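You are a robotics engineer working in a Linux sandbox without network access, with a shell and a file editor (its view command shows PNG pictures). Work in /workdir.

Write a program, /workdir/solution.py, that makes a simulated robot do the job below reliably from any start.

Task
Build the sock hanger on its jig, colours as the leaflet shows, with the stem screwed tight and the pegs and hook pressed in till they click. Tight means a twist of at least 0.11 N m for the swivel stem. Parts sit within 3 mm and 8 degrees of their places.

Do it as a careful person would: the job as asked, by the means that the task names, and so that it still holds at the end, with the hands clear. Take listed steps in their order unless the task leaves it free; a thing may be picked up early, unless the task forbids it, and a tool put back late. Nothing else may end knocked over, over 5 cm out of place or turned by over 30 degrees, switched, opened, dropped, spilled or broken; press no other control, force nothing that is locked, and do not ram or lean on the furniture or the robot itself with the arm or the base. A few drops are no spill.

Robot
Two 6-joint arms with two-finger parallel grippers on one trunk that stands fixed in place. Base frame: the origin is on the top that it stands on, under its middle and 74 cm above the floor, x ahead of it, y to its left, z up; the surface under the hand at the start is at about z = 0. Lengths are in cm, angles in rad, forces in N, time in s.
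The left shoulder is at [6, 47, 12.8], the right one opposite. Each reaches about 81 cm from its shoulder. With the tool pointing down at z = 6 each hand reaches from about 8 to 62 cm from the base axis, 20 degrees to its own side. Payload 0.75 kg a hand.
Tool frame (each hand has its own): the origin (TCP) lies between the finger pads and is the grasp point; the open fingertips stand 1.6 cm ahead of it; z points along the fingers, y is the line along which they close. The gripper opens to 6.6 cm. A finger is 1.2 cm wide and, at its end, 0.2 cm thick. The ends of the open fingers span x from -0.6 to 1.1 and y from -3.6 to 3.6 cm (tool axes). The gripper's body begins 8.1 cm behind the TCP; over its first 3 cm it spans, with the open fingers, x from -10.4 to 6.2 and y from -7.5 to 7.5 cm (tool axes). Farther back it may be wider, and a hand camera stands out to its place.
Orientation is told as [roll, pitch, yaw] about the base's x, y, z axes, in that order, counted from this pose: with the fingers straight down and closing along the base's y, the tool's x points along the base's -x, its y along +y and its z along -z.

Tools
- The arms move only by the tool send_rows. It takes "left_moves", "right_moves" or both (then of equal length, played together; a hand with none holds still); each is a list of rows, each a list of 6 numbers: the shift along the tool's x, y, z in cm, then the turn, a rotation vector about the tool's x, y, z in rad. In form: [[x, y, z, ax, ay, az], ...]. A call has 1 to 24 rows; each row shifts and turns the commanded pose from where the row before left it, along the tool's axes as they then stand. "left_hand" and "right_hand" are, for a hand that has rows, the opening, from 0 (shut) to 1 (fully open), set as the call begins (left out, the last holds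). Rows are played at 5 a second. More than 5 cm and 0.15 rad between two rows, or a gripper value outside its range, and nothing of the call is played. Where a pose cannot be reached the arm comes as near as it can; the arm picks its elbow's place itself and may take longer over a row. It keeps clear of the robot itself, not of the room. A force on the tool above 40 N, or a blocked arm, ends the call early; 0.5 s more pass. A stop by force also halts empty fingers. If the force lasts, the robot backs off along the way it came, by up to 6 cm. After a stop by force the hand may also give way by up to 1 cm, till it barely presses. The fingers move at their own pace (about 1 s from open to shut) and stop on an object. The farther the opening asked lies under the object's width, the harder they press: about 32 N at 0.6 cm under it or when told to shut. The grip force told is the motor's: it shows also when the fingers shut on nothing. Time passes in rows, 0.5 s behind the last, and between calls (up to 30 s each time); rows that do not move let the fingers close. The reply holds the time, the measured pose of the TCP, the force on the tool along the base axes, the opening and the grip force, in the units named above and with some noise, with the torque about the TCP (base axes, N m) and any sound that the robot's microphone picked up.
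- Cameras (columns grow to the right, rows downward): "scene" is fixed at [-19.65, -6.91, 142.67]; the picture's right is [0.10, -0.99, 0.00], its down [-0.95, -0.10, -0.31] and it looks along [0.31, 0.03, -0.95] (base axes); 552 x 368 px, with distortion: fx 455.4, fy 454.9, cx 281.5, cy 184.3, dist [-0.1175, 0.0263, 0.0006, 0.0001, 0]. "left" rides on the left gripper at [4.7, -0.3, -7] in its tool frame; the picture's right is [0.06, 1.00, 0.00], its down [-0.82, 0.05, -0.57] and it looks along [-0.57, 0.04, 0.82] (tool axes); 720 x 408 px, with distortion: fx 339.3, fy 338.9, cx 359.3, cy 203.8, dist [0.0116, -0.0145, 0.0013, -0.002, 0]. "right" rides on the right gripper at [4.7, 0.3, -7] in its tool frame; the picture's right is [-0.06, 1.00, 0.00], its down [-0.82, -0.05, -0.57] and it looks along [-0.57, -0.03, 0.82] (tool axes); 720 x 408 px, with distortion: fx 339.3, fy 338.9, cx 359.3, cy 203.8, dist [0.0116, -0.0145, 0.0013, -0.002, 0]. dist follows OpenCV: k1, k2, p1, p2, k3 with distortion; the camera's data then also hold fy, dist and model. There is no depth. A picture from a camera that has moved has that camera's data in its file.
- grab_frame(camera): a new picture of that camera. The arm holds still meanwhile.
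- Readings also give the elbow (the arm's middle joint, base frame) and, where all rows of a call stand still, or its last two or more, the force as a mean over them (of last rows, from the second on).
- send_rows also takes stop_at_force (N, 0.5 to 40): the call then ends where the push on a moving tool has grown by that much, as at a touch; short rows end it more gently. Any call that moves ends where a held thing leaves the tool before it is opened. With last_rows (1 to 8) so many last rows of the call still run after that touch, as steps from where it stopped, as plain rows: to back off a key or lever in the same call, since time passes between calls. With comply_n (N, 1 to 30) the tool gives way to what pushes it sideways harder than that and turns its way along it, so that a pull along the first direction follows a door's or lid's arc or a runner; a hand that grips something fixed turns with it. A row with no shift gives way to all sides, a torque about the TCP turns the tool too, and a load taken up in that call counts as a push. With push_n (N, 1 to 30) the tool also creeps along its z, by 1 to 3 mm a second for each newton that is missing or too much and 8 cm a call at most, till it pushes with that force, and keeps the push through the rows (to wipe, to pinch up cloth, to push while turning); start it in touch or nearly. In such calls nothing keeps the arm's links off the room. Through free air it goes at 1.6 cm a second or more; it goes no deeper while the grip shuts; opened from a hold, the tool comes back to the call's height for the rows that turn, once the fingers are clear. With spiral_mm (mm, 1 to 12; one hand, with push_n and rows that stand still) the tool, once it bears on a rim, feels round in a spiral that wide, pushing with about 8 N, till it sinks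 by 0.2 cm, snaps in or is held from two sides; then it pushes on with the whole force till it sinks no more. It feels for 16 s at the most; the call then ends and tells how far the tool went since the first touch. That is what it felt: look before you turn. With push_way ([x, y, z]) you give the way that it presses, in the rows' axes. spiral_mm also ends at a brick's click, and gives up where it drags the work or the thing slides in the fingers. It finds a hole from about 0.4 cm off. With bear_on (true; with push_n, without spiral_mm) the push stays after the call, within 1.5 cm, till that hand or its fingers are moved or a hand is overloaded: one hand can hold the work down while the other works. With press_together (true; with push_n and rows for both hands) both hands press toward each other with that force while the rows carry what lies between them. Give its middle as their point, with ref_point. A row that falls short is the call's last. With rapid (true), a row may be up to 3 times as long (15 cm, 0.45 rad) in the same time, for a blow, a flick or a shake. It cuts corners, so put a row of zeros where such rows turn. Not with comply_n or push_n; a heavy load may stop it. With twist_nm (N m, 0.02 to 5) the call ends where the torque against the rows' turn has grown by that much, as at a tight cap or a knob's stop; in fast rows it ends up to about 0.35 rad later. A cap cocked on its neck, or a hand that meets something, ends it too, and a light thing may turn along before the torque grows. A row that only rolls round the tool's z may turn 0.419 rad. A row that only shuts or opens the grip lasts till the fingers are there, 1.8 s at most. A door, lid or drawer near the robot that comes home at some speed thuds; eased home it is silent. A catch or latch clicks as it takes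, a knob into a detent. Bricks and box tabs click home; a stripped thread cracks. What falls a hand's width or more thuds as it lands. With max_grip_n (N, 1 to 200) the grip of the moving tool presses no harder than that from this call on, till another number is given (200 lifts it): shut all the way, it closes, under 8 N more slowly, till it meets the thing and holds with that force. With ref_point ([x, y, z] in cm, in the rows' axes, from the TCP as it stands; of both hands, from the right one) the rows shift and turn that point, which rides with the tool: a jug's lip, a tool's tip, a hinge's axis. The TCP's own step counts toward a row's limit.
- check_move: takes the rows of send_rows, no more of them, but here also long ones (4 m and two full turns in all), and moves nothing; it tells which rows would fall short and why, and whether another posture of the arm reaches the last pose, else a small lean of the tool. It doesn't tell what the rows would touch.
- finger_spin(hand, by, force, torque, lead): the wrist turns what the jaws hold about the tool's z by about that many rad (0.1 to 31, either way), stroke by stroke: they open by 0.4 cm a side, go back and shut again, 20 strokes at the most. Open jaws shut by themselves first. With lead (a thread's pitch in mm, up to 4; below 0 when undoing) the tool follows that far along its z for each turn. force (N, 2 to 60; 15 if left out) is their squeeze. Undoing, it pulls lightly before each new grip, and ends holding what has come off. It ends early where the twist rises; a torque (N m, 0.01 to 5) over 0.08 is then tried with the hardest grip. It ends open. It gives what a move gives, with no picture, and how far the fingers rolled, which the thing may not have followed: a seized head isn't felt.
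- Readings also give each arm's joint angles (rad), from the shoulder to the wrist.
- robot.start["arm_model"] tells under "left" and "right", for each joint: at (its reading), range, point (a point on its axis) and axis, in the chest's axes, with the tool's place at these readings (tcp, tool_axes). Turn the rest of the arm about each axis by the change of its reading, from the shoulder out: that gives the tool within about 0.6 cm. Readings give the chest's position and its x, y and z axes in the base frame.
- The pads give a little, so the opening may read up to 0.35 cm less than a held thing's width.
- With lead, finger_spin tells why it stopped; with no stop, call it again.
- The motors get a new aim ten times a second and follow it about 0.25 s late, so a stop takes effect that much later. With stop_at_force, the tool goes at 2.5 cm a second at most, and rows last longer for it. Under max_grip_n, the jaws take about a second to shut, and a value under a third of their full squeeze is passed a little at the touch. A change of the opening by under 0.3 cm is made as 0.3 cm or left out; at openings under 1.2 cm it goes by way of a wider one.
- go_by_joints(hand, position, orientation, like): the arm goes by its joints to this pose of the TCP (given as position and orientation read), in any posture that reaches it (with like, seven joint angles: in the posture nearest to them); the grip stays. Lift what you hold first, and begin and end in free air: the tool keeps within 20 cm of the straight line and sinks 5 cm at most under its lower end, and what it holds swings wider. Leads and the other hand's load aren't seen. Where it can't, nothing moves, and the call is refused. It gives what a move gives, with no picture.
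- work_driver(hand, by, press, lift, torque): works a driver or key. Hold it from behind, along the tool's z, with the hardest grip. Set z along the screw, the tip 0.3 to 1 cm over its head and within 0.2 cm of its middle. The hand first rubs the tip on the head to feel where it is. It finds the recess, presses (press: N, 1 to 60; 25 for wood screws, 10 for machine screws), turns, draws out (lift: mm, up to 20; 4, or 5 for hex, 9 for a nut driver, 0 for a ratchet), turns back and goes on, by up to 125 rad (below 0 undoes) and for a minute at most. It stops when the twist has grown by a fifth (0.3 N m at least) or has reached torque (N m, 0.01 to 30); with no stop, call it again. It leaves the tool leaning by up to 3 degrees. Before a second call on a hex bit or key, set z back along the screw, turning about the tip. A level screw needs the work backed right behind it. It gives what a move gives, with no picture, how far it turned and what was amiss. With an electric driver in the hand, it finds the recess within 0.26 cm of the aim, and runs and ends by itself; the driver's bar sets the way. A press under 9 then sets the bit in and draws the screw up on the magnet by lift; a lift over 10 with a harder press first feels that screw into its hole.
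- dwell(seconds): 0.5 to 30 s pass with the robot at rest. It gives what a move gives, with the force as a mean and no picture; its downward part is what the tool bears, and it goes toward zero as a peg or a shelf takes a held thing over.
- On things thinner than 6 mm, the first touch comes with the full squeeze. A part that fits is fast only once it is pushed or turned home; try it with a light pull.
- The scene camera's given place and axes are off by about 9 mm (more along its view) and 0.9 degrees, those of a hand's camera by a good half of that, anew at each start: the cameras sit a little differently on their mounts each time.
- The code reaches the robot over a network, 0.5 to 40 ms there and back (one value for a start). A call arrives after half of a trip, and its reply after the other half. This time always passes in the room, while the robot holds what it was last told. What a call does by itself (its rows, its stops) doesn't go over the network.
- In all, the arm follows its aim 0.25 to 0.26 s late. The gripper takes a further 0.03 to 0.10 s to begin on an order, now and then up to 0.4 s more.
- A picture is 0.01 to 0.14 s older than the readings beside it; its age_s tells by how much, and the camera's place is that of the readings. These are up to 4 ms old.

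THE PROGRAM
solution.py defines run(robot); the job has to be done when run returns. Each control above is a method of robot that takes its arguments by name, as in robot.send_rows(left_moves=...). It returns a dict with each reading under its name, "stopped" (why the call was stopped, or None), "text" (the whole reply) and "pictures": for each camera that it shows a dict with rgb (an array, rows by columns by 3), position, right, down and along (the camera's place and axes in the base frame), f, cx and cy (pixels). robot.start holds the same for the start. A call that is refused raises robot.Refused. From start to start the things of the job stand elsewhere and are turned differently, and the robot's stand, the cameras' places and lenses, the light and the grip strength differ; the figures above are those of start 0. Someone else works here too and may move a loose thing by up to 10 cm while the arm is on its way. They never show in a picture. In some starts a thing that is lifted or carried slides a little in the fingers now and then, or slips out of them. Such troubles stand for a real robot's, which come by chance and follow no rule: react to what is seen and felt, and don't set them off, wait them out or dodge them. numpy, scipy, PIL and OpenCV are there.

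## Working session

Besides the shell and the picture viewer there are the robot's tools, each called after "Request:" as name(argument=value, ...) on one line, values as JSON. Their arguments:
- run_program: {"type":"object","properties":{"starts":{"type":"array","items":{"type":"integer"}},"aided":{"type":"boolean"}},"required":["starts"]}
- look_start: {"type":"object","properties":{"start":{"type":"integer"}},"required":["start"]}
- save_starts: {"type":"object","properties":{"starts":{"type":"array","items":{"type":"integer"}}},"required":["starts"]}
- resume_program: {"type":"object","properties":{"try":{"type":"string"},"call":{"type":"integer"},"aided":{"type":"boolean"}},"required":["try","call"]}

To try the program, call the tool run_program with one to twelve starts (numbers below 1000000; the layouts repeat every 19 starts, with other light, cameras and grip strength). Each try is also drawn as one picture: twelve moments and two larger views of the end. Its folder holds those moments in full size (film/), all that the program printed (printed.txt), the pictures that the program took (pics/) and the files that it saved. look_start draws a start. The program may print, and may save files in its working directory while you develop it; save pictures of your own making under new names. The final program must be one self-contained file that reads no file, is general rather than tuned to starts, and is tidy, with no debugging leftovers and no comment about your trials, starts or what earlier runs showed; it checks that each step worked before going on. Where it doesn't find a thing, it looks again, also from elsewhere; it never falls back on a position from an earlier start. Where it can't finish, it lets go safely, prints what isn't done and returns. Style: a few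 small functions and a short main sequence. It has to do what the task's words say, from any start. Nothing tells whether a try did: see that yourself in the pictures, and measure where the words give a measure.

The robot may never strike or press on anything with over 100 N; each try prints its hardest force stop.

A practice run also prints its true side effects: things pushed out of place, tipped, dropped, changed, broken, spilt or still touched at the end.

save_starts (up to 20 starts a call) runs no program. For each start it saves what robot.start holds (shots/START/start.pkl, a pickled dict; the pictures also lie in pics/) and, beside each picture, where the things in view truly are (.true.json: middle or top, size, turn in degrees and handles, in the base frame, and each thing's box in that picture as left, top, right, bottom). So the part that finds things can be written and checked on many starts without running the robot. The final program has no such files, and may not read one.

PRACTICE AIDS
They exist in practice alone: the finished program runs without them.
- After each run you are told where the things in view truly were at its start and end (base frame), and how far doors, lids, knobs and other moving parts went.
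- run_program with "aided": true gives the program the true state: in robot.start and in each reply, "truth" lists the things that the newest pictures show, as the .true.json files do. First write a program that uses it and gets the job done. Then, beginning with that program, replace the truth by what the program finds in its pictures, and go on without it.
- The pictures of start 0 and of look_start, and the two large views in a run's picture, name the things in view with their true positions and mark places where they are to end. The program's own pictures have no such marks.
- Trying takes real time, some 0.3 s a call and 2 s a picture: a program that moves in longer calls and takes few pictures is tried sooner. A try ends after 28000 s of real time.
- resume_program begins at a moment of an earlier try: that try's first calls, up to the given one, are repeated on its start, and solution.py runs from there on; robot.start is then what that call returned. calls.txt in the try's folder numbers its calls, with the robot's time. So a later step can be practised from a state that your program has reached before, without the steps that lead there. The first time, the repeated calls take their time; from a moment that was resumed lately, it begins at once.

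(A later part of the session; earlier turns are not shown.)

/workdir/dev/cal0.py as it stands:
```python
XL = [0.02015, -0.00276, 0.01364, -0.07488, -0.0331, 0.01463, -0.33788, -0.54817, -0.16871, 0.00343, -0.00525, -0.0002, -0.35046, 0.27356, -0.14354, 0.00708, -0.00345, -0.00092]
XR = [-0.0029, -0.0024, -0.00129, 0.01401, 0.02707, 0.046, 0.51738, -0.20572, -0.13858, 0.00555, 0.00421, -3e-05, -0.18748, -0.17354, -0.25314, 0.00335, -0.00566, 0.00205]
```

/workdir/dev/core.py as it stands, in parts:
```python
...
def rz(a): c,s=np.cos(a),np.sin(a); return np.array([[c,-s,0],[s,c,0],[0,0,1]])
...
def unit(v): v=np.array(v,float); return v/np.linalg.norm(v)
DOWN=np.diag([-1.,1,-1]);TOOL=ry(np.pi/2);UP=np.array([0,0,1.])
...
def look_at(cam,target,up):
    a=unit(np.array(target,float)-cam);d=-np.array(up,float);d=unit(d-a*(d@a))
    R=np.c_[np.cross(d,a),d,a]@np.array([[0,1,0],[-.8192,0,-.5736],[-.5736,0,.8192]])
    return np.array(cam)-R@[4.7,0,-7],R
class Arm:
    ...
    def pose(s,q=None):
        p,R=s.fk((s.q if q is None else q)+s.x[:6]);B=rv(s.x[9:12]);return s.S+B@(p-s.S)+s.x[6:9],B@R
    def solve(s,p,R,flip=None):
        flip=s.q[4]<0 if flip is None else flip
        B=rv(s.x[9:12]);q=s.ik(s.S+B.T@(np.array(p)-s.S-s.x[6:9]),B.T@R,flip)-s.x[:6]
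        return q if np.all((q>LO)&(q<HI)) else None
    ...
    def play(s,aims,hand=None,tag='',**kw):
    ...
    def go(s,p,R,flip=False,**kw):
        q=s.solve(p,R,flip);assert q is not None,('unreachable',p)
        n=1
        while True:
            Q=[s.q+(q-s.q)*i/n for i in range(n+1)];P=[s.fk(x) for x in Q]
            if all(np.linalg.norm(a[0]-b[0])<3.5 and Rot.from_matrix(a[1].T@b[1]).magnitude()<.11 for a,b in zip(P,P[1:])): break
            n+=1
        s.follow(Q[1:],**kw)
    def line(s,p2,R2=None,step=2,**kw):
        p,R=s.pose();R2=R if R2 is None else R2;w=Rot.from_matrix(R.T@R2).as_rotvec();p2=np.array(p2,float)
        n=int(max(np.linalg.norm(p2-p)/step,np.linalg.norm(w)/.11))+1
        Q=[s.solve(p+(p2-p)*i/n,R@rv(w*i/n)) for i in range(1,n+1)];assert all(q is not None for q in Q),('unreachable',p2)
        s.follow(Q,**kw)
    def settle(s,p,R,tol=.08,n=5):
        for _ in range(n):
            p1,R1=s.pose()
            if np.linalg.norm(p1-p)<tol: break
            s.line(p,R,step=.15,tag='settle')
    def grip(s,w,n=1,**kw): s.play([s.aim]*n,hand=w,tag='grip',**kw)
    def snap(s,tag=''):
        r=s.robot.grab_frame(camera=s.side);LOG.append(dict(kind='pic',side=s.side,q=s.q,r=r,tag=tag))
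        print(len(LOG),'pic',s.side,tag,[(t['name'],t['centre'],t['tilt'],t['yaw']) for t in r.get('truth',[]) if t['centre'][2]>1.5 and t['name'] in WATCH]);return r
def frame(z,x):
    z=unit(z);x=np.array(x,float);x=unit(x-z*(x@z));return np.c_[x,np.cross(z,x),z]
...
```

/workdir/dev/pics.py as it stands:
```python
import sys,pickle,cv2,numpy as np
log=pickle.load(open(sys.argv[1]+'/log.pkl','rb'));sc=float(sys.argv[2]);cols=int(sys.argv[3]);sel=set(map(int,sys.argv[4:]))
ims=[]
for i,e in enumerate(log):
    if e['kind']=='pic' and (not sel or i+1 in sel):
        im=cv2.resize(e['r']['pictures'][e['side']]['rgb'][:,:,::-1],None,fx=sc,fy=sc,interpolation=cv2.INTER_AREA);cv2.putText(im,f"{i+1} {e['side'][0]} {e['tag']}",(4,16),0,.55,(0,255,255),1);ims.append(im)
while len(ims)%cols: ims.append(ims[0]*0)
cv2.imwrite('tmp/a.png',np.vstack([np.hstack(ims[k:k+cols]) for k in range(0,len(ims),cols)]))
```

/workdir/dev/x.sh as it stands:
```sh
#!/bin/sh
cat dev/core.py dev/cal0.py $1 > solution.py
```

View /workdir/tmp/a.png

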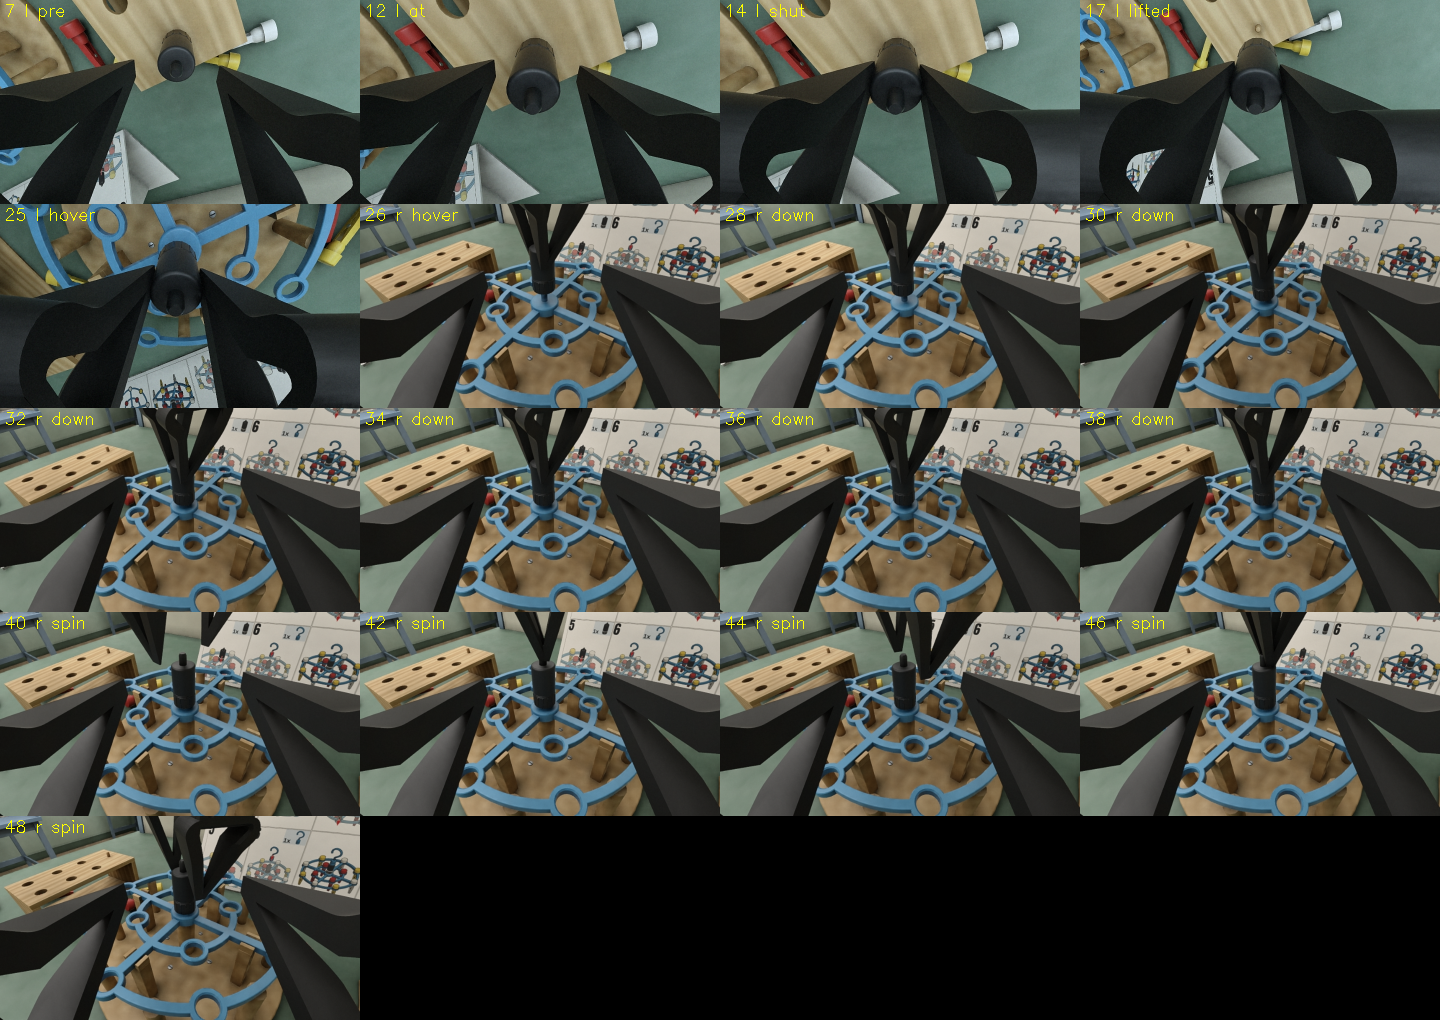

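```bash
cd /workdir; grep -n spin runs/016_start0/calls.txt | head -1; sed -n 32,40p runs/016_start0/calls.txt | tr '\n' ';'; cat > dev/e9.py <<'E'
def job(robot,L,R):
    global WATCH;WATCH=['swivel stem','hanger ring']
    c=np.array([31,0,0.]);L.grip(3.6);p,Rt=L.pose();L.settle(c+UP*13.9,Rt,n=3)
    def turn(d,step,**kw):
        n=int(abs(d)/step+.5);L.play([L.aim+[0,0,0,0,0,d*(i+1)/n] for i in range(n)],tag='turn',**kw);print('   torque',L.r['left_ft_torque'],L.r.get('left_mean force'))
    for k in range(4):
        turn(2.7-L.q[5],.4);L.grip(0);R.snap('shut')
        while L.q[5]>-2.4:
            turn(-.48,.02,twist_nm=.1);R.snap('turned')
            if L.r['stopped']: break
        if L.r['stopped']: break
        L.grip(3.6)
    for k in range(12):
        L.play([L.aim+[0,0,0,0,0,-.02]]*3,tag='creep');print('   torque',L.r['left_ft_torque'])
        if abs(L.r['left_ft_torque'][2])>.25: break
    R.snap('tight');L.grip(3.6);R.snap('end')
E
dev/x.sh dev/e9.py
```

```text
40:40 102.9 s finger_spin
32 41.8 s send_rows;33 41.9 s grab_frame;34 43.2 s send_rows;35 43.2 s grab_frame;36 44.8 s send_rows;37 44.8 s grab_frame;38 46.7 s send_rows;39 46.7 s grab_frame;40 102.9 s finger_spin;
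```

Request:
resume_program(try="016_start0", call=34, aided=true)

```text
start 0: the program crashed; ended at 48 s after 5 calls; force stops 0; side effects: none; picture: runs/017_start0/film.png
truly, at the start (base frame, cm): hanging peg middle [43.4, 34.9, 0.8], turned -92.0 degrees; hanging peg middle [13.0, -24.4, 0.8], turned -22.0 degrees; hanging peg middle [12.9, 23.8, 0.8], turned -103.0 degrees; hanging peg middle [21.0, -35.3, 0.8], turned 23.0 degrees; hanging peg middle [31.4, -16.2, 0.9], turned -49.0 degrees; hanging peg middle [39.8, 18.0, 0.8], turned 131.0 degrees; hanging peg middle [42.5, -25.7, 0.8], turned 87.0 degrees; hanging peg middle [43.9, 30.4, 0.8], turned -122.0 degrees; hanging peg middle [26.2, 35.1, 0.8], turned -19.0 degrees; hanging peg middle [38.6, -16.4, 0.8], turned -126.0 degrees; hanging peg middle [36.3, 16.3, 0.9], turned -56.0 degrees; hanging peg middle [14.0, -12.8, 0.8], turned -29.0 degrees; swivel stem middle [38.7, 28.0, 10.5], turned -88.0 degrees; swivel hook middle [37.8, -27.0, 12.1], turned -90.0 degrees; hanger ring middle [31.0, 0.0, 8.9], turned -90.0 degrees; peg stand middle [29.5, -27.0, 4.3], turned -90.0 degrees
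truly, at the end (base frame, cm): hanging peg middle [43.4, 34.9, 0.8], turned -92.0 degrees; hanging peg middle [12.9, 23.8, 0.8], turned -103.0 degrees; hanging peg middle [21.0, -35.3, 0.8], turned 23.0 degrees; hanging peg middle [31.4, -16.2, 0.9], turned -49.0 degrees; hanging peg middle [39.8, 18.0, 0.8], turned 131.0 degrees; hanging peg middle [42.5, -25.7, 0.8], turned 87.0 degrees; hanging peg middle [43.9, 30.4, 0.8], turned -122.0 degrees; hanging peg middle [26.2, 35.1, 0.8], turned -19.0 degrees; hanging peg middle [38.6, -16.4, 0.8], turned -126.0 degrees; hanging peg middle [36.3, 16.3, 0.9], turned -56.0 degrees; hanging peg middle [14.0, -12.8, 0.8], turned -29.0 degrees; swivel stem middle [31.0, 0.1, 12.5], turned -91.0 degrees; swivel hook middle [37.8, -27.0, 12.1], turned -90.0 degrees; hanger ring middle [31.0, 0.1, 8.9], turned -90.0 degrees; peg stand middle [29.5, -27.0, 4.3], turned -90.0 degrees; peg stand middle [30.4, 27.7, 4.3], turned -87.0 degrees
Traceback (most recent call last):
  File "solution.py", line 88, in run
    try: job(robot,Arm(robot,'left',np.array(XL)),Arm(robot,'right',np.array(XR)))
         ~~~^^^^^^^^^^^^^^^^^^^^^^^^^^^^^^^^^^^^^^^^^^^^^^^^^^^^^^^^^^^^^^^^^^^^^^
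  File "solution.py", line 98, in job
    turn(2.7-L.q[5],.4);L.grip(0);R.snap('shut')
    ~~~~^^^^^^^^^^^^^^^
  File "solution.py", line 96, in turn
    n=int(abs(d)/step+.5);L.play([L.aim+[0,0,0,0,0,d*(i+1)/n] for i in range(n)],tag='turn',**kw);print('   torque',L.r['left_ft_torque'],L.r.get('left_mean force'))
                          ~~~~~~^^^^^^^^^^^^^^^^^^^^^^^^^^^^^^^^^^^^^^^^^^^^^^^^^^^^^^^^^^^^^^^^^
  File "solution.py", line 46, in play
    s.read(s.robot.send_rows(**{s.side+'_moves':rows[i:i+24]},**kw))
           ~~~~~~~~~~~~~~~~~^^^^^^^^^^^^^^^^^^^^^^^^^^^^^^^^^^^^^^^
Refused: row 1 steps farther than a row can; nothing moved
```

```bash
cd /workdir; for r in 017; do cut -c1-300 runs/${r}_start0/out.txt | grep -v settle | sed 's/pic right//; s/hanger ring/ring/; s/swivel stem/stem/' | paste -sd' ' | sed 's/ \([0-9]* [0-9.]* left\)/\n\1/g' | sed 's/  */ /g' | awk '{print}' | cut -c1-260; done
```

```text
1 44.1 left grip [30.98 0.04 14.13] q [0.08 1.63 0.56] lag [-0. 0. -2. -0. -2. -0.] F [2.4, -3.5, 1.6] w 3.65 0.1 
```

```bash
cd /workdir; sed -i 's/n=int(abs(d)\/step+.5)/n=int(abs(d)\/step+.999)/' dev/e9.py; dev/x.sh dev/e9.py
```

```text
(no output)
```

Request:
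resume_program(try="016_start0", call=34, aided=true)

```text
start 0: the program ran to its end; ended at 297 s after 103 calls; force stops 0; side effects: none; picture: runs/018_start0/film.png
truly, at the start (base frame, cm): hanging peg middle [43.4, 34.9, 0.8], turned -92.0 degrees; hanging peg middle [13.0, -24.4, 0.8], turned -22.0 degrees; hanging peg middle [12.9, 23.8, 0.8], turned -103.0 degrees; hanging peg middle [21.0, -35.3, 0.8], turned 23.0 degrees; hanging peg middle [31.4, -16.2, 0.9], turned -49.0 degrees; hanging peg middle [39.8, 18.0, 0.8], turned 131.0 degrees; hanging peg middle [42.5, -25.7, 0.8], turned 87.0 degrees; hanging peg middle [43.9, 30.4, 0.8], turned -122.0 degrees; hanging peg middle [26.2, 35.1, 0.8], turned -19.0 degrees; hanging peg middle [38.6, -16.4, 0.8], turned -126.0 degrees; hanging peg middle [36.3, 16.3, 0.9], turned -56.0 degrees; hanging peg middle [14.0, -12.8, 0.8], turned -29.0 degrees; swivel stem middle [38.7, 28.0, 10.5], turned -88.0 degrees; swivel hook middle [37.8, -27.0, 12.1], turned -90.0 degrees; hanger ring middle [31.0, 0.0, 8.9], turned -90.0 degrees; peg stand middle [29.5, -27.0, 4.3], turned -90.0 degrees
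truly, at the end (base frame, cm): hanging peg middle [43.4, 34.9, 0.8], turned -92.0 degrees; hanging peg middle [12.9, 23.8, 0.8], turned -103.0 degrees; hanging peg middle [21.0, -35.3, 0.8], turned 23.0 degrees; hanging peg middle [31.4, -16.2, 0.9], turned -49.0 degrees; hanging peg middle [39.8, 18.0, 0.8], turned 131.0 degrees; hanging peg middle [43.9, 30.4, 0.8], turned -122.0 degrees; hanging peg middle [26.2, 35.1, 0.8], turned -19.0 degrees; hanging peg middle [38.6, -16.4, 0.8], turned -126.0 degrees; hanging peg middle [36.3, 16.3, 0.9], turned -56.0 degrees; hanging peg middle [14.0, -12.8, 0.8], turned -29.0 degrees; swivel stem middle [31.0, 0.0, 11.9], turned -91.0 degrees; swivel hook middle [37.8, -27.0, 12.1], turned -90.0 degrees; hanger ring middle [31.0, 0.0, 8.9], turned -90.0 degrees; peg stand middle [29.5, -27.0, 4.3], turned -90.0 degrees; peg stand middle [30.4, 27.7, 4.3], turned -87.0 degrees; leaflet middle [62.3, -8.0, 13.3], turned -83.0 degrees
```

```bash
cd /workdir; for r in 018; do cut -c1-300 runs/${r}_start0/out.txt | grep -v settle | sed 's/pic right//; s/, (.hanger ring.*//; s/swivel stem/stem/; s/None//' | paste -sd' ' | sed 's/ \([0-9]* [0-9.]* left\)/\n\1/g' | sed 's/  */ /g; s/q \[[^ ]* [^ ]*/q6/; s/lag \[\([ ]*[-0-9.]* \)\{5\}/lag6 /; s/\[.stopped.*\.\]//' | cut -c1-220; done
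```

```text
1 44.1 left grip [30.98 0.04 14.13] q6 0.56] lag6 -0.] F [2.4, -3.5, 1.6] w 3.65 0.1 
5 49.5 left turn [31.08 -0.03 13.83] q6 2.69] lag6 17.] F [-1.8, 1.9, 0.2] w 3.65 0.1 torque [-0.04, -0.03, -0.06] 
6 50.4 left grip [31.03 0.06 13.81] q6 2.7 ] lag6 10.] F [-3.2, 5.8, 0.1] w 2.44 31.6 7 shut [('stem', [31.1, 0.1, 12.5], 0, -91.0)
8 56.5 left turn [31.06 0.01 13.79] q6 2.23] lag6 1.] F [0.1, 0.5, 0.1] w 2.44 31.9 torque [0.13, 0.07, 0.09] 9 turned [('stem', [31.0, 0.0, 12.5], 0, -118.0)
10 61.9 left turn [31.07 -0.01 13.78] q6 1.75] lag6 -2.] F [0.3, -1.1, 1.1] w 2.44 32.0 torque [0.12, 0.03, 0.04] 11 turned [('stem', [31.0, 0.0, 12.5], 0, -145.0)
12 67.3 left turn [31.07 -0.01 13.76] q6 1.27] lag6 2.] F [-3.0, 4.1, 0.0] w 2.44 32.0 torque [-0.07, -0.04, 0.09] 13 turned [('stem', [31.0, 0.0, 12.5], 0, -173.0)
14 72.6 left turn [31.06 -0.08 13.76] q6 0.78] lag6 5.] F [0.9, -1.9, 1.8] w 2.44 32.5 torque [0.1, 0.04, 0.07] 15 turned [('stem', [31.0, 0.0, 12.5], 0, 159.0)
16 78.0 left turn [31.06 -0.11 13.74] q6 0.31] lag6 3.] F [1.6, -2.5, 2.9] w 2.44 31.9 torque [-0.03, 0.12, 0.04] 17 turned [('stem', [31.0, 0.0, 12.4], 0, 132.0)
18 83.4 left turn [31.04 -0.1 13.73] q6 1.62 -0.17] lag6 1.] F [-0.6, -1.5, 0.8] w 2.44 31.9 torque [-0.22, 0.28, 0.06] 19 turned [('stem', [31.0, 0.1, 12.4], 0, 104.0)
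20 88.7 left turn [30.99 -0.1 13.69] q6 1.61 -0.66] lag6 5.] F [-2.3, 1.1, -0.2] w 2.44 32.4 torque [-0.09, 0.03, 0.08] 21 turned [('stem', [31.0, 0.1, 12.4], 0, 76.0)
22 94.1 left turn [30.99 -0.11 13.67] q6 1.61 -1.14] lag6 7.] F [1.4, -2.3, 4.5] w 2.44 31.9 torque [0.06, 0.15, 0.11] 23 turned [('stem', [31.1, 0.0, 12.4], 0, 49.0)
24 99.5 left turn [30.95 -0.06 13.65] q6 1.61 -1.62] lag6 11.] F [-1.7, 2.9, -0.7] w 2.44 32.1 torque [-0.19, 0.0, 0.1] 25 turned [('stem', [31.0, 0.1, 12.4], 0, 21.0)
26 104.8 left turn [30.95 -0.09 13.64] q6 1.61 -2.1 ] lag6 10.] F [-1.1, 3.2, 0.0] w 2.44 32.6 torque [-0.13, -0.06, 0.1] 27 turned [('stem', [31.0, 0.0, 12.4], 0, -7.0)
28 110.4 left turn [30.94 -0.05 13.64] q6 1.61 -2.58] lag6 13.] F [-2.7, 5.2, -0.1] w 2.44 32.2 torque [-0.16, -0.05, 0.07] 29 turned [('stem', [31.0, 0.0, 12.4], 0, -34.0)
30 111.4 left grip [31.05 -0.08 13.67] q6 1.61 -2.59] lag6 19.] F [0.1, -1.5, 1.0] w 3.65 0.1 
31 114.7 left turn [30.98 -0.03 13.55] q6 2.69] lag6 33.] F [-0.7, 1.2, -0.5] w 3.65 0.0 torque [-0.06, -0.01, -0.07] 
32 115.8 left grip [30.96 -0.01 13.55] q6 2.69] lag6 25.] F [-2.5, 3.6, -0.2] w 2.44 31.5 33 shut [('stem', [31.0, 0.0, 12.3], 0, -35.0)
34 122.8 left turn [31.02 -0.08 13.54] q6 2.23] lag6 13.] F [-0.5, 0.2, 0.3] w 2.44 31.6 torque [0.02, 0.0, 0.06] 35 turned [('stem', [31.0, 0.0, 12.3], 0, -62.0)
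36 128.2 left turn [31.01 -0.01 13.53] q6 1.74] lag6 14.] F [-2.6, 2.3, -0.1] w 2.44 32.6 torque [-0.07, 0.08, 0.07] 37 turned [('stem', [31.0, 0.0, 12.3], 0, -89.0)
38 133.5 left turn [30.98 -0.04 13.54] q6 1.26] lag6 14.] F [-3.0, 6.1, 0.7] w 2.44 32.1 torque [-0.12, -0.1, 0.07] 39 turned [('stem', [30.9, 0.0, 12.3], 0, -117.0)
40 138.9 left turn [31. -0.07 13.51] q6 0.78] lag6 19.] F [-0.4, -0.3, 0.0] w 2.44 31.6 torque [-0.15, 0.06, 0.06] 41 turned [('stem', [31.0, 0.0, 12.3], 0, -144.0)
42 144.2 left turn [31.02 -0.13 13.5 ] q6 0.3 ] lag6 20.] F [3.5, -6.0, 4.0] w 2.44 32.0 torque [-0.12, 0.36, 0.07] 43 turned [('stem', [31.0, 0.0, 12.3], 0, -172.0)
44 149.6 left turn [30.99 -0.14 13.49] q6 1.61 -0.18] lag6 20.] F [0.5, -2.5, 1.1] w 2.44 32.2 torque [-0.08, 0.25, 0.06] 45 turned [('stem', [31.0, 0.0, 12.3], 0, 161.0)
46 155.0 left turn [30.97 -0.14 13.45] q6 1.61 -0.67] lag6 28.] F [2.5, -5.2, 3.6] w 2.44 32.3 torque [0.03, 0.26, 0.03] 47 turned [('stem', [31.0, 0.0, 12.2], 0, 132.0)
48 160.3 left turn [30.97 -0.08 13.45] q6 1.61 -1.14] lag6 21.] F [0.9, 0.1, -0.2] w 2.44 32.3 torque [-0.05, 0.12, 0.09] 49 turned [('stem', [31.0, 0.1, 12.2], 0, 105.0)
50 165.7 left turn [30.89 -0.09 13.5 ] q6 1.62 -1.63] lag6 29.] F [-2.1, 3.1, -0.5] w 2.44 31.5 torque [-0.16, -0.08, 0.05] 51 turned [('stem', [31.0, 0.0, 12.3], 0, 77.0)
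52 171.2 left turn [30.96 -0.09 13.41] q6 1.61 -2.11] lag6 28.] F [-1.4, 2.7, 0.3] w 2.44 32.7 torque [-0.27, -0.12, 0.09] 53 turned [('stem', [31.0, 0.0, 12.2], 0, 50.0)
54 176.5 left turn [30.95 -0.11 13.4 ] q6 1.61 -2.59] lag6 32.] F [0.6, -1.1, 0.6] w 2.44 32.3 torque [-0.17, -0.02, 0.1] 55 turned [('stem', [31.0, 0.0, 12.2], 0, 22.0)
56 177.9 left grip [31.05 -0.08 13.38] q6 1.61 -2.6 ] lag6 36.] F [2.8, -4.8, 1.9] w 3.65 0.0 
57 181.4 left turn [30.99 -0.04 13.48] q6 2.69] lag6 46.] F [-0.3, 1.1, -0.9] w 3.65 0.0 torque [-0.02, 0.01, -0.07] 
58 182.3 left grip [30.95 0. 13.49] q6 2.69] lag6 44.] F [-1.8, 4.6, -1.2] w 2.44 31.6 59 shut [('stem', [31.0, 0.0, 12.2], 0, 22.0)
60 190.1 left turn [31.01 0.01 13.53] q6 2.23] lag6 31.] F [-3.4, 4.8, 0.7] w 2.44 32.2 torque [-0.02, -0.04, 0.08] 61 turned [('stem', [31.0, 0.0, 12.2], 0, -5.0)
62 195.5 left turn [31.04 -0.05 13.47] q6 1.74] lag6 37.] F [-0.1, -0.5, 0.1] w 2.44 31.7 torque [-0.03, -0.02, 0.06] 63 turned [('stem', [31.0, 0.0, 12.2], 0, -32.0)
64 201.1 left turn [31.03 -0.02 13.51] q6 1.26] lag6 37.] F [-0.5, 1.5, -0.5] w 2.44 31.7 torque [-0.04, -0.03, 0.07] 65 turned [('stem', [30.9, 0.0, 12.2], 0, -60.0)
66 206.4 left turn [31.04 -0.09 13.46] q6 0.78] lag6 38.] F [2.5, -4.2, 0.6] w 2.44 31.6 torque [-0.04, 0.0, 0.07] 67 turned [('stem', [30.9, 0.0, 12.1], 0, -87.0)
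68 211.8 left turn [31. -0.12 13.44] q6 0.3 ] lag6 36.] F [-0.9, 1.0, 0.8] w 2.44 32.3 torque [-0.1, 0.06, 0.09] 69 turned [('stem', [30.9, 0.1, 12.1], 0, -115.0)
70 217.2 left turn [30.95 -0.16 13.41] q6 1.61 -0.19] lag6 43.] F [2.0, -4.7, 0.9] w 2.44 32.4 torque [0.01, 0.23, 0.08] 71 turned [('stem', [30.9, 0.1, 12.1], 0, -143.0)
72 222.5 left turn [30.89 -0.17 13.38] q6 1.61 -0.67] lag6 41.] F [1.2, -2.9, 0.4] w 2.44 31.9 torque [-0.03, 0.17, 0.08] 73 turned [('stem', [30.9, 0.1, 12.1], 0, -170.0)
74 227.9 left turn [30.88 -0.15 13.37] q6 1.61 -1.15] lag6 46.] F [2.6, -4.4, 0.2] w 2.44 32.4 torque [-0.02, 0.15, 0.07] 75 turned [('stem', [31.0, 0.1, 12.1], 0, 162.0)
76 233.3 left turn [30.9 -0.1 13.48] q6 1.62 -1.63] lag6 46.] F [-1.8, 1.3, 0.2] w 2.44 32.1 torque [-0.05, 0.06, 0.09] 77 turned [('stem', [31.0, 0.0, 12.2], 0, 134.0)
78 238.6 left turn [30.91 -0.04 13.4 ] q6 1.61 -2.11] lag6 47.] F [-3.6, 4.3, 1.2] w 2.44 32.3 torque [-0.19, 0.01, 0.11] 79 turned [('stem', [31.1, 0.0, 12.1], 0, 107.0)
80 244.0 left turn [30.92 -0.01 13.39] q6 1.62 -2.59] lag6 49.] F [-1.0, 0.9, -0.4] w 2.44 32.1 torque [0.07, 0.04, 0.07] 81 turned [('stem', [31.1, 0.0, 12.1], 0, 79.0)
82 245.0 left grip [30.87 -0.07 13.39] q6 1.62 -2.6 ] lag6 58.] F [-0.8, 1.0, 0.3] w 3.65 0.1 
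83 248.3 left turn [30.89 -0.01 13.45] q6 2.69] lag6 69.] F [-1.4, 1.8, -1.6] w 3.65 0.1 torque [0.01, -0.01, -0.03] 
84 249.2 left grip [30.94 0.02 13.46] q6 2.7 ] lag6 61.] F [-3.7, 5.0, -0.7] w 2.44 31.9 85 shut [('stem', [31.0, 0.0, 12.0], 0, 79.0)
86 256.6 left turn [31.03 -0.09 13.47] q6 2.22] lag6 55.] F [1.5, -2.1, -0.5] w 2.44 31.8 torque [0.05, 0.08, 0.07] 87 turned [('stem', [31.0, -0.1, 12.0], 0, 53.0)
88 262.0 left turn [31. -0.02 13.44] q6 1.74] lag6 53.] F [-2.5, 3.9, -0.6] w 2.44 32.0 torque [-0.13, -0.11, 0.03] 89 turned [('stem', [31.0, 0.0, 12.0], 0, 25.0)
90 267.3 left turn [30.98 -0.03 13.49] q6 1.26] lag6 56.] F [-1.0, 1.3, -1.0] w 2.44 31.6 torque [0.0, -0.03, 0.08] 91 turned [('stem', [30.9, 0.0, 12.0], 0, -2.0)
92 272.8 left turn [30.98 -0.06 13.41] q6 0.78] lag6 54.] F [-0.5, 0.2, 0.3] w 2.44 31.9 torque [-0.09, 0.08, 0.09] 93 turned [('stem', [30.9, 0.0, 12.0], 0, -30.0)
94 278.2 left turn [30.97 -0.1 13.57] q6 0.3 ] lag6 61.] F [-3.5, 6.5, -1.0] w 2.44 31.7 torque [-0.09, -0.11, 0.08] 95 turned [('stem', [30.9, 0.0, 12.1], 0, -58.0)
96 289.1 left turn [30.94 -0.06 13.43] q6 1.61 -0.18] lag6 53.] F [-1.8, 3.0, 0.2] w 2.44 31.4 torque [-0.07, -0.14, 0.26] 97 turned [('stem', [30.9, 0.1, 12.0], 0, -84.0)
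98 294.8 left turn [30.97 -0.04 13.45] q6 1.61 -0.45] lag6 0.] F [-2.9, 3.5, 0.2] w 2.44 31.5 stopped in row 14 (left hand): the torque grew by the amount asked; the commanded pose is now the measured one ['stopped in ro
100 296.0 left creep [30.97 -0.04 13.45] q6 1.62 -0.44] lag6 -22.] F [-2.9, 4.4, 0.4] w 2.44 31.9 torque [-0.07, -0.1, 0.44] 101 tight [('stem', [31.0, 0.0, 12.0], 0, -91.0)
102 296.9 left grip [30.92 0.02 13.47] q6 1.62 -0.46] lag6 -8.] F [-3.3, 4.7, -1.5] w 3.65 0.0 103 end [('stem', [31.0, 0.0, 11.9], 0, -91.0)
```

```bash
cd /workdir
tail -3 runs/018_start0/calls.txt; cat > dev/e10.py <<'E'
def job(robot,L,R):
    global WATCH;WATCH=['swivel stem','swivel hook']
    c=np.array([31,0,0.]);L.line(c+UP*22,step=2)
    L.go([22,22,28],DOWN);R.line(R.pose()[0]+[0,-6,10]);R.go([34,-27,30],DOWN)
    L.go(*look_at(np.array([18,12,26.]),c+[0,0,13],UP))
    s=np.array([37.8,-27,9.9]);Rt=DOWN@rz(-np.pi/2);s=s-Rt@[.2,0,0]
    R.go(s+UP*13,Rt,hand=4.4);R.snap('high');R.line(s+UP*5);R.settle(s+UP*5,Rt,n=2);R.snap('pre');R.line(s,Rt,step=.6);R.settle(s,Rt,n=3);R.snap('at');R.grip(0);R.snap('shut')
    p,_=R.pose();R.line(p+UP*3,step=.5);R.line(p+UP*14);R.snap('lifted')
    c=c-Rt@[.2,0,0]
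    R.go(c+UP*23,Rt);R.line(c+UP*18.2,Rt,step=1);R.settle(c+UP*18.2,Rt,n=4);R.snap('hover');L.snap('hover')
    R.line(c+UP*17.2,Rt,step=.3);p0,R0=R.pose();lag=R.aim-R.q
    for k in range(1,14):
        R.play([R.solve(p0-UP*(.3*k),R0)+lag]*2,tag='press');L.snap('press')
        if R.r['stopped'] or R.r['right_wrist_force'][2]>30 or 'heard' in R.r['text']: break
    R.grip(4.4);R.play([R.solve(p0+UP*k,R0)+lag for k in range(-1,10)]);L.snap('end')
E
dev/x.sh dev/e10.py
```

```text
135 296.0 s grab_frame
136 296.9 s send_rows
137 297.0 s grab_frame
```

Request:
resume_program(try="018_start0", call=136, aided=true)

```text
start 0: the program crashed; ended at 297 s after 0 calls; force stops 0; side effects: none; picture: runs/019_start0/film.png
truly, at the start (base frame, cm): hanging peg middle [43.4, 34.9, 0.8], turned -92.0 degrees; hanging peg middle [13.0, -24.4, 0.8], turned -22.0 degrees; hanging peg middle [12.9, 23.8, 0.8], turned -103.0 degrees; hanging peg middle [21.0, -35.3, 0.8], turned 23.0 degrees; hanging peg middle [31.4, -16.2, 0.9], turned -49.0 degrees; hanging peg middle [39.8, 18.0, 0.8], turned 131.0 degrees; hanging peg middle [42.5, -25.7, 0.8], turned 87.0 degrees; hanging peg middle [43.9, 30.4, 0.8], turned -122.0 degrees; hanging peg middle [26.2, 35.1, 0.8], turned -19.0 degrees; hanging peg middle [38.6, -16.4, 0.8], turned -126.0 degrees; hanging peg middle [36.3, 16.3, 0.9], turned -56.0 degrees; hanging peg middle [14.0, -12.8, 0.8], turned -29.0 degrees; swivel stem middle [38.7, 28.0, 10.5], turned -88.0 degrees; swivel hook middle [37.8, -27.0, 12.1], turned -90.0 degrees; hanger ring middle [31.0, 0.0, 8.9], turned -90.0 degrees; peg stand middle [29.5, -27.0, 4.3], turned -90.0 degrees
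truly, at the end (base frame, cm): hanging peg middle [43.4, 34.9, 0.8], turned -92.0 degrees; hanging peg middle [12.9, 23.8, 0.8], turned -103.0 degrees; hanging peg middle [21.0, -35.3, 0.8], turned 23.0 degrees; hanging peg middle [31.4, -16.2, 0.9], turned -49.0 degrees; hanging peg middle [39.8, 18.0, 0.8], turned 131.0 degrees; hanging peg middle [43.9, 30.4, 0.8], turned -122.0 degrees; hanging peg middle [26.2, 35.1, 0.8], turned -19.0 degrees; hanging peg middle [38.6, -16.4, 0.8], turned -126.0 degrees; hanging peg middle [36.3, 16.3, 0.9], turned -56.0 degrees; hanging peg middle [14.0, -12.8, 0.8], turned -29.0 degrees; swivel stem middle [31.0, 0.0, 11.9], turned -91.0 degrees; swivel hook middle [37.8, -27.0, 12.1], turned -90.0 degrees; hanger ring middle [31.0, 0.0, 8.9], turned -90.0 degrees; peg stand middle [29.5, -27.0, 4.3], turned -90.0 degrees; peg stand middle [30.4, 27.7, 4.3], turned -87.0 degrees; leaflet middle [62.3, -8.0, 13.3], turned -83.0 degrees
Traceback (most recent call last):
  File "solution.py", line 88, in run
    try: job(robot,Arm(robot,'left',np.array(XL)),Arm(robot,'right',np.array(XR)))
         ~~~^^^^^^^^^^^^^^^^^^^^^^^^^^^^^^^^^^^^^^^^^^^^^^^^^^^^^^^^^^^^^^^^^^^^^^
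  File "solution.py", line 94, in job
    c=np.array([31,0,0.]);L.line(c+UP*22,step=2)
                          ~~~~~~^^^^^^^^^^^^^^^^
  File "solution.py", line 72, in line
    Q=[s.solve(p+(p2-p)*i/n,R@rv(w*i/n)) for i in range(1,n+1)];assert all(q is not None for q in Q),('unreachable',p2)
                                                                       ~~~^^^^^^^^^^^^^^^^^^^^^^^^^^
AssertionError: ('unreachable', array([31.,  0., 22.]))
```

```bash
cd /workdir; for r in 019; do cut -c1-300 runs/${r}_start0/out.txt | grep -v settle | sed 's/swivel //g; s/q \[[^]]*\]//; s/  */ /g' | cut -c1-200; done; python3 dev/pics.py runs/019_start0 .5 4
```

```text
Traceback (most recent call last):
  File "/workdir/dev/pics.py", line 8, in <module>
    cv2.imwrite('tmp/a.png',np.vstack([np.hstack(ims[k:k+cols]) for k in range(0,len(ims),cols)]))
                            ~~~~~~~~~^^^^^^^^^^^^^^^^^^^^^^^^^^^^^^^^^^^^^^^^^^^^^^^^^^^^^^^^^^^^
ValueError: need at least one array to concatenate
```

View /workdir/tmp/a.png

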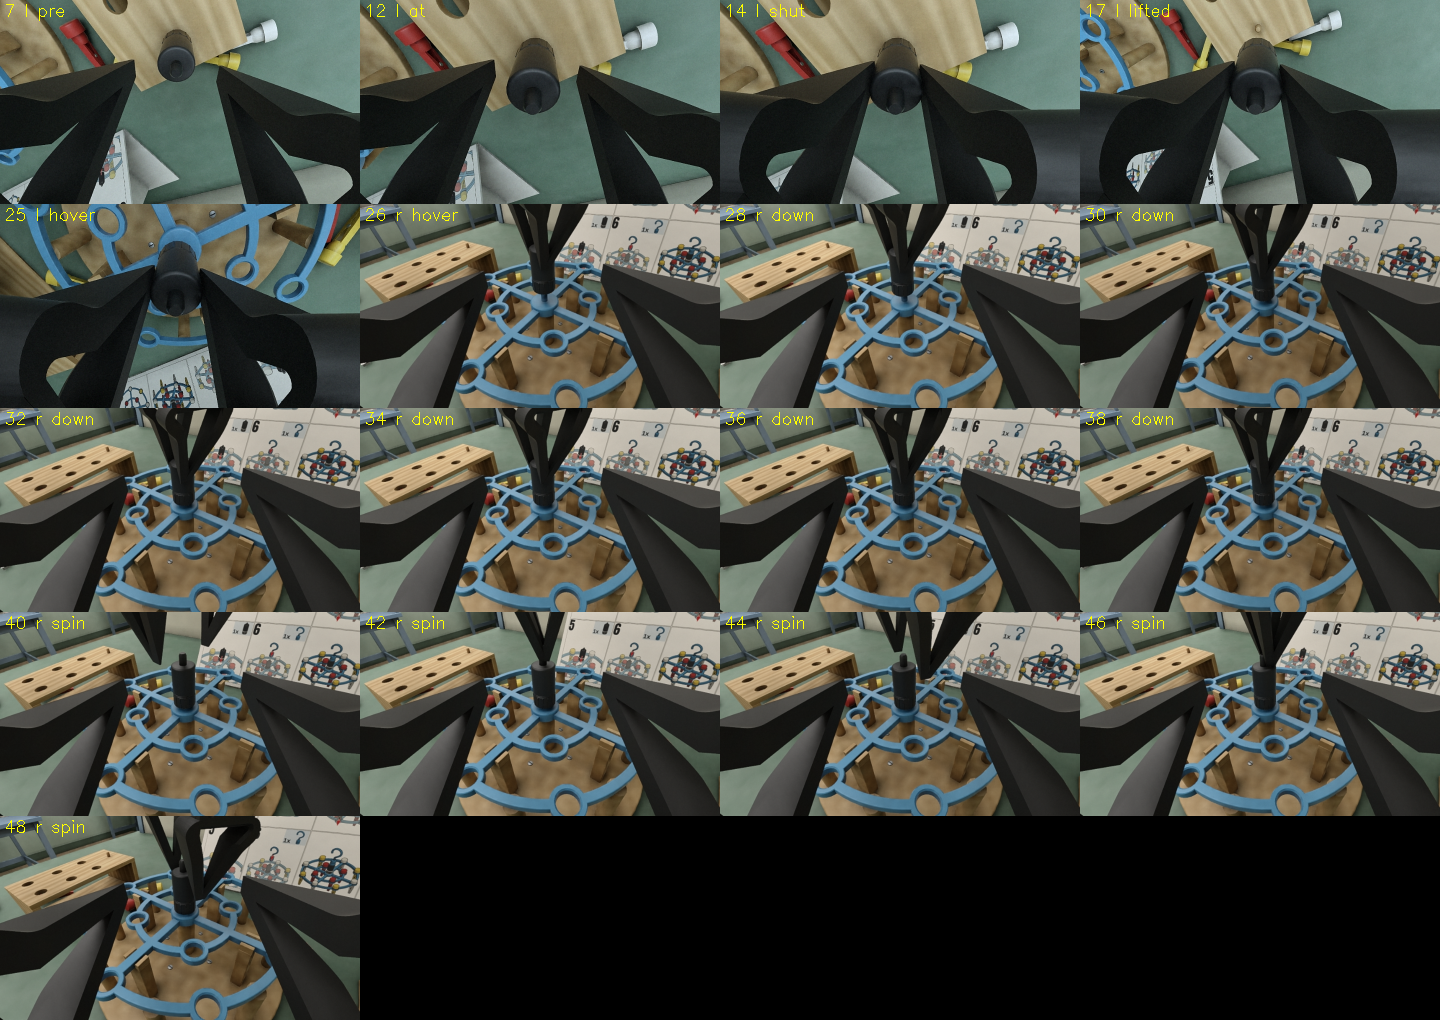

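```bash
cd /workdir; cat > dev/e10.py <<'E'
def job(robot,L,R):
    global WATCH;WATCH=['swivel stem','swivel hook']
    c=np.array([31,0,0.]);L.line(c+UP*18,step=2)
    L.go([22,22,28],DOWN);R.line(R.pose()[0]+[0,-6,10]);R.go([34,-27,30],DOWN)
    L.go(*look_at(np.array([18,12,26.]),c+[0,0,13],UP))
    def tilted(h,t=np.radians(22)): return frame(h*np.sin(t)-UP*np.cos(t),-h)
    g=np.array([.2,0,.9]);Rt=tilted(np.array([0,1.,0]));s=np.array([37.8,-27,8.9])-Rt@g
    R.go(s+UP*13,Rt,hand=4.4);R.snap('high');R.line(s+UP*5);R.settle(s+UP*5,Rt,n=2);R.snap('pre');R.line(s,Rt,step=.6);R.settle(s,Rt,n=3);R.snap('at');R.grip(0);R.snap('shut')
    p,_=R.pose();R.line(p+UP*3,step=.5);R.line(p+UP*14);R.snap('lifted')
    Rt=tilted(unit([25,47,0]));c=c-Rt@g
    R.go(c+UP*22,Rt);R.line(c+UP*17.2,Rt,step=1);R.settle(c+UP*17.2,Rt,n=4);R.snap('hover');L.snap('hover')
    R.line(c+UP*16.3,Rt,step=.3);p0,R0=R.pose();lag=R.aim-R.q
    for k in range(1,14):
        R.play([R.solve(p0-UP*(.3*k),R0)+lag]*2,tag='press');L.snap('press')
        if R.r['stopped'] or R.r['right_wrist_force'][2]>30 or 'heard' in R.r['text']: break
    R.grip(4.4);R.play([R.solve(p0+UP*k,R0)+lag for k in range(-1,10)]);L.snap('end')
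E
dev/x.sh dev/e10.py
```

```text
(no output)
```

Request:
resume_program(try="018_start0", call=136, aided=true)

```text
start 0: the program ran to its end; ended at 369 s after 61 calls; force stops 0; side effects: none; picture: runs/020_start0/film.png
truly, at the start (base frame, cm): hanging peg middle [43.4, 34.9, 0.8], turned -92.0 degrees; hanging peg middle [13.0, -24.4, 0.8], turned -22.0 degrees; hanging peg middle [12.9, 23.8, 0.8], turned -103.0 degrees; hanging peg middle [21.0, -35.3, 0.8], turned 23.0 degrees; hanging peg middle [31.4, -16.2, 0.9], turned -49.0 degrees; hanging peg middle [39.8, 18.0, 0.8], turned 131.0 degrees; hanging peg middle [42.5, -25.7, 0.8], turned 87.0 degrees; hanging peg middle [43.9, 30.4, 0.8], turned -122.0 degrees; hanging peg middle [26.2, 35.1, 0.8], turned -19.0 degrees; hanging peg middle [38.6, -16.4, 0.8], turned -126.0 degrees; hanging peg middle [36.3, 16.3, 0.9], turned -56.0 degrees; hanging peg middle [14.0, -12.8, 0.8], turned -29.0 degrees; swivel stem middle [38.7, 28.0, 10.5], turned -88.0 degrees; swivel hook middle [37.8, -27.0, 12.1], turned -90.0 degrees; hanger ring middle [31.0, 0.0, 8.9], turned -90.0 degrees; peg stand middle [29.5, -27.0, 4.3], turned -90.0 degrees
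truly, at the end (base frame, cm): hanging peg middle [43.4, 34.9, 0.8], turned -92.0 degrees; hanging peg middle [13.0, -24.4, 0.8], turned -22.0 degrees; hanging peg middle [12.9, 23.8, 0.8], turned -103.0 degrees; hanging peg middle [21.0, -35.3, 0.8], turned 23.0 degrees; hanging peg middle [31.4, -16.2, 0.9], turned -49.0 degrees; hanging peg middle [39.8, 18.0, 0.8], turned 131.0 degrees; hanging peg middle [42.5, -25.7, 0.8], turned 87.0 degrees; hanging peg middle [43.9, 30.4, 0.8], turned -122.0 degrees; hanging peg middle [26.2, 35.1, 0.8], turned -19.0 degrees; hanging peg middle [38.6, -16.4, 0.8], turned -126.0 degrees; hanging peg middle [36.3, 16.3, 0.9], turned -56.0 degrees; hanging peg middle [14.0, -12.8, 0.8], turned -29.0 degrees; swivel stem middle [31.1, 0.1, 11.9], turned -91.0 degrees; swivel hook middle [31.1, 0.1, 18.5], turned -119.0 degrees; hanger ring middle [31.1, 0.1, 8.9], turned -90.0 degrees; peg stand middle [30.4, 27.7, 4.3], turned -87.0 degrees
```

```bash
cd /workdir; for r in 020; do cut -c1-300 runs/${r}_start0/out.txt | grep -v settle | sed 's/swivel //g; s/q \[[^]]*\]//; s/  */ /g' | cut -c1-200; done; python3 dev/pics.py runs/020_start0 .5 4
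```

```text
1 298.3 left [30.9 0.15 17.97] lag [ -3. 22. -35. 1. 19. -2.] F [-5.1, 7.4, -2.9] w 3.65 0.1 
2 301.8 left [22.14 21.85 28.28] lag [ 1. 12. -16. -3. 19. 12.] F [2.6, -3.2, 3.2] w 3.65 0.2 
3 303.7 right [ 22.92 -11.98 26.52] lag [ -6. -10. -1. 4. -7. -14.] F [-0.9, 2.3, -1.4] w 6.61 0.0 
4 312.9 right [ 33.95 -27.11 29.98] lag [ 3. 7. -14. -9. 3. 14.] F [-3.6, -1.4, -2.3] w 6.61 0.0 
5 322.0 left [22.92 6.81 21.77] lag [ 1. 6. 0. 9. -18. -23.] F [0.8, -1.5, 0.1] w 3.65 0.0 
6 326.0 right [ 37.78 -26.95 22.47] lag [ -3. -11. -6. -9. 3. 1.] F [2.9, 2.4, 1.9] w 4.41 0.0 
7 pic right high [('stem', [31.0, 0.0, 11.9], 0, -91.0), ('hook', [37.8, -27.0, 12.1], 0, -90.0)]
8 327.6 right [ 37.87 -27.05 15.06] lag [ -2. 1. 1. -13. -3. 2.] F [-0.1, 0.8, 2.0] w 4.41 0.0 
11 pic right pre [('stem', [31.0, 0.0, 11.9], 0, -91.0), ('hook', [37.8, -27.0, 12.1], 0, -90.0)]
12 332.2 right [ 37.84 -27.08 9.99] lag [ 7. 2. -1. -16. 2. 6.] F [0.6, 0.6, 2.0] w 4.41 0.1 
16 pic right at [('stem', [31.0, 0.0, 11.9], 0, -91.0), ('hook', [37.8, -27.0, 12.1], 0, -90.0)]
17 336.7 right grip [ 37.9 -26.99 9.98] lag [ -4. -15. -5. -17. 1. 6.] F [3.1, 1.0, 0.3] w 2.06 31.7 
18 pic right shut [('stem', [31.0, 0.0, 11.9], 0, -91.0), ('hook', [37.9, -27.0, 12.1], 1, -91.0)]
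19 338.9 right [ 37.7 -27.15 12.87] lag [ -3. -14. -15. -17. -2. 17.] F [0.7, 0.2, -2.8] w 2.06 31.8 
20 340.8 right [ 37.91 -27.08 23.92] lag [ 7. -12. -21. -20. 2. 18.] F [-0.8, 0.3, -2.1] w 2.06 32.0 
21 pic right lifted [('stem', [31.0, 0.0, 11.9], 0, -91.0), ('hook', [37.9, -27.1, 26.0], 1, -91.0)]
22 343.6 right [30.78 -0.17 23.45] lag [ -1. 14. -28. -5. 5. 1.] F [-2.5, -5.4, -1.5] w 2.06 32.0 
23 345.5 right [31.08 0.18 18.29] lag [-7. 3. 6. -1. -4. -7.] F [-0.5, 1.5, 0.8] w 2.06 31.7 
28 pic right hover [('stem', [31.0, 0.0, 11.9], 0, -91.0), ('hook', [31.0, -0.1, 20.3], 2, -119.0)]
29 pic left hover [('stem', [31.0, 0.0, 11.9], 0, -91.0), ('hook', [31.0, -0.1, 20.3], 2, -119.0)]
30 352.3 right [31.03 -0.09 17.48] lag [ 3. -7. 7. -8. -1. -4.] F [2.3, 2.1, 0.6] w 2.06 32.1 
31 353.2 right press [31.07 -0.06 17.34] lag [ 2. -5. 8. -6. 0. -4.] F [1.2, 2.1, 2.0] w 2.06 32.0 
32 pic left press [('stem', [31.0, 0.0, 11.9], 0, -91.0), ('hook', [31.1, -0.1, 19.4], 1, -118.0)]
33 354.2 right press [31.04 -0.08 17.05] lag [ 2. -4. 7. -6. 0. -2.] F [0.8, 3.2, 1.0] w 2.06 31.7 
34 pic left press [('stem', [31.0, 0.0, 11.9], 0, -91.0), ('hook', [31.1, -0.2, 19.2], 1, -118.0)]
35 355.1 right press [31.03 -0.08 16.81] lag [ 2. -4. 8. -6. -1. -2.] F [0.1, 0.9, 0.7] w 2.06 31.7 
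36 pic left press [('stem', [31.0, -0.1, 11.9], 0, -91.0), ('hook', [31.1, -0.2, 18.9], 1, -118.0)]
37 356.1 right press [31.05 -0.04 16.71] lag [ 2. -3. 12. -6. -4. -2.] F [-0.1, 1.3, 1.9] w 2.06 31.6 
38 pic left press [('stem', [31.0, -0.1, 11.9], 0, -91.0), ('hook', [31.1, -0.1, 18.8], 1, -118.0)]
39 357.1 right press [31.06 0. 16.53] lag [ 1. -0. 12. -6. -0. -3.] F [1.1, 0.9, 5.7] w 2.06 32.1 
40 pic left press [('stem', [31.0, -0.1, 11.9], 0, -91.0), ('hook', [31.1, -0.1, 18.6], 1, -118.0)]
41 358.0 right press [31.07 0.05 16.5 ] lag [ 1. 2. 15. -5. -2. -3.] F [-0.1, 0.9, 9.0] w 2.06 32.1 
42 pic left press [('stem', [31.1, 0.0, 11.9], 0, -91.0), ('hook', [31.1, 0.0, 18.6], 0, -119.0)]
43 359.0 right press [31.06 0.05 16.5 ] lag [ 1. 8. 15. -5. -1. -3.] F [0.8, 2.0, 10.4] w 2.06 32.1 
44 pic left press [('stem', [31.1, 0.0, 11.9], 0, -91.0), ('hook', [31.1, 0.0, 18.6], 0, -119.0)]
45 359.9 right press [31.06 0.04 16.5 ] lag [ 1. 15. 13. -6. 3. -0.] F [0.3, 0.5, 10.2] w 2.06 32.2 
46 pic left press [('stem', [31.1, 0.0, 11.9], 0, -91.0), ('hook', [31.1, 0.0, 18.6], 0, -119.0)]
47 360.9 right press [31.06 0.05 16.49] lag [ 0. 19. 14. -4. 2. -3.] F [-0.9, -0.6, 12.1] w 2.06 31.6 
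48 pic left press [('stem', [31.1, 0.0, 11.9], 0, -91.0), ('hook', [31.1, 0.0, 18.6], 0, -119.0)]
49 361.9 right press [31.08 0.08 16.49] lag [ 1. 22. 19. -6. -2. -1.] F [-1.0, -2.4, 13.0] w 2.06 32.0 
50 pic left press [('stem', [31.1, 0.0, 11.9], 0, -91.0), ('hook', [31.1, 0.1, 18.6], 0, -119.0)]
51 362.8 right press [31.07 0.08 16.48] lag [ 0. 27. 20. -4. -3. -3.] F [-1.4, -2.7, 16.6] w 2.06 31.8 
52 pic left press [('stem', [31.1, 0.0, 11.9], 0, -91.0), ('hook', [31.1, 0.1, 18.6], 0, -119.0)]
53 363.8 right press [31.09 0.12 16.48] lag [ 0. 32. 21. -5. -3. -1.] F [-2.5, -5.0, 17.3] w 2.06 32.0 
54 pic left press [('stem', [31.1, 0.1, 11.9], 0, -91.0), ('hook', [31.1, 0.1, 18.6], 0, -119.0)]
55 364.8 right press [31.05 0.1 16.35] lag [-0. 35. 22. -5. -6. -2.] F [-3.1, -6.6, 19.2] w 2.06 32.3 ['heard: snap']
56 pic left press [('stem', [31.1, 0.1, 11.9], 0, -91.0), ('hook', [31.1, 0.1, 18.5], 1, -119.0)]
57 365.9 right grip [31.06 0.06 15.19] lag [ 0. 16. 17. -5. -4. -1.] F [-1.6, -4.0, 10.8] w 4.35 0.1 
58 368.7 right [30.83 -0.32 26.35] lag [-1. -1. -5. -4. -4. -1.] F [-1.8, -5.8, -2.7] w 4.35 0.1 
59 pic left end [('stem', [31.1, 0.1, 11.9], 0, -91.0), ('hook', [31.1, 0.1, 18.5], 0, -119.0)]
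```

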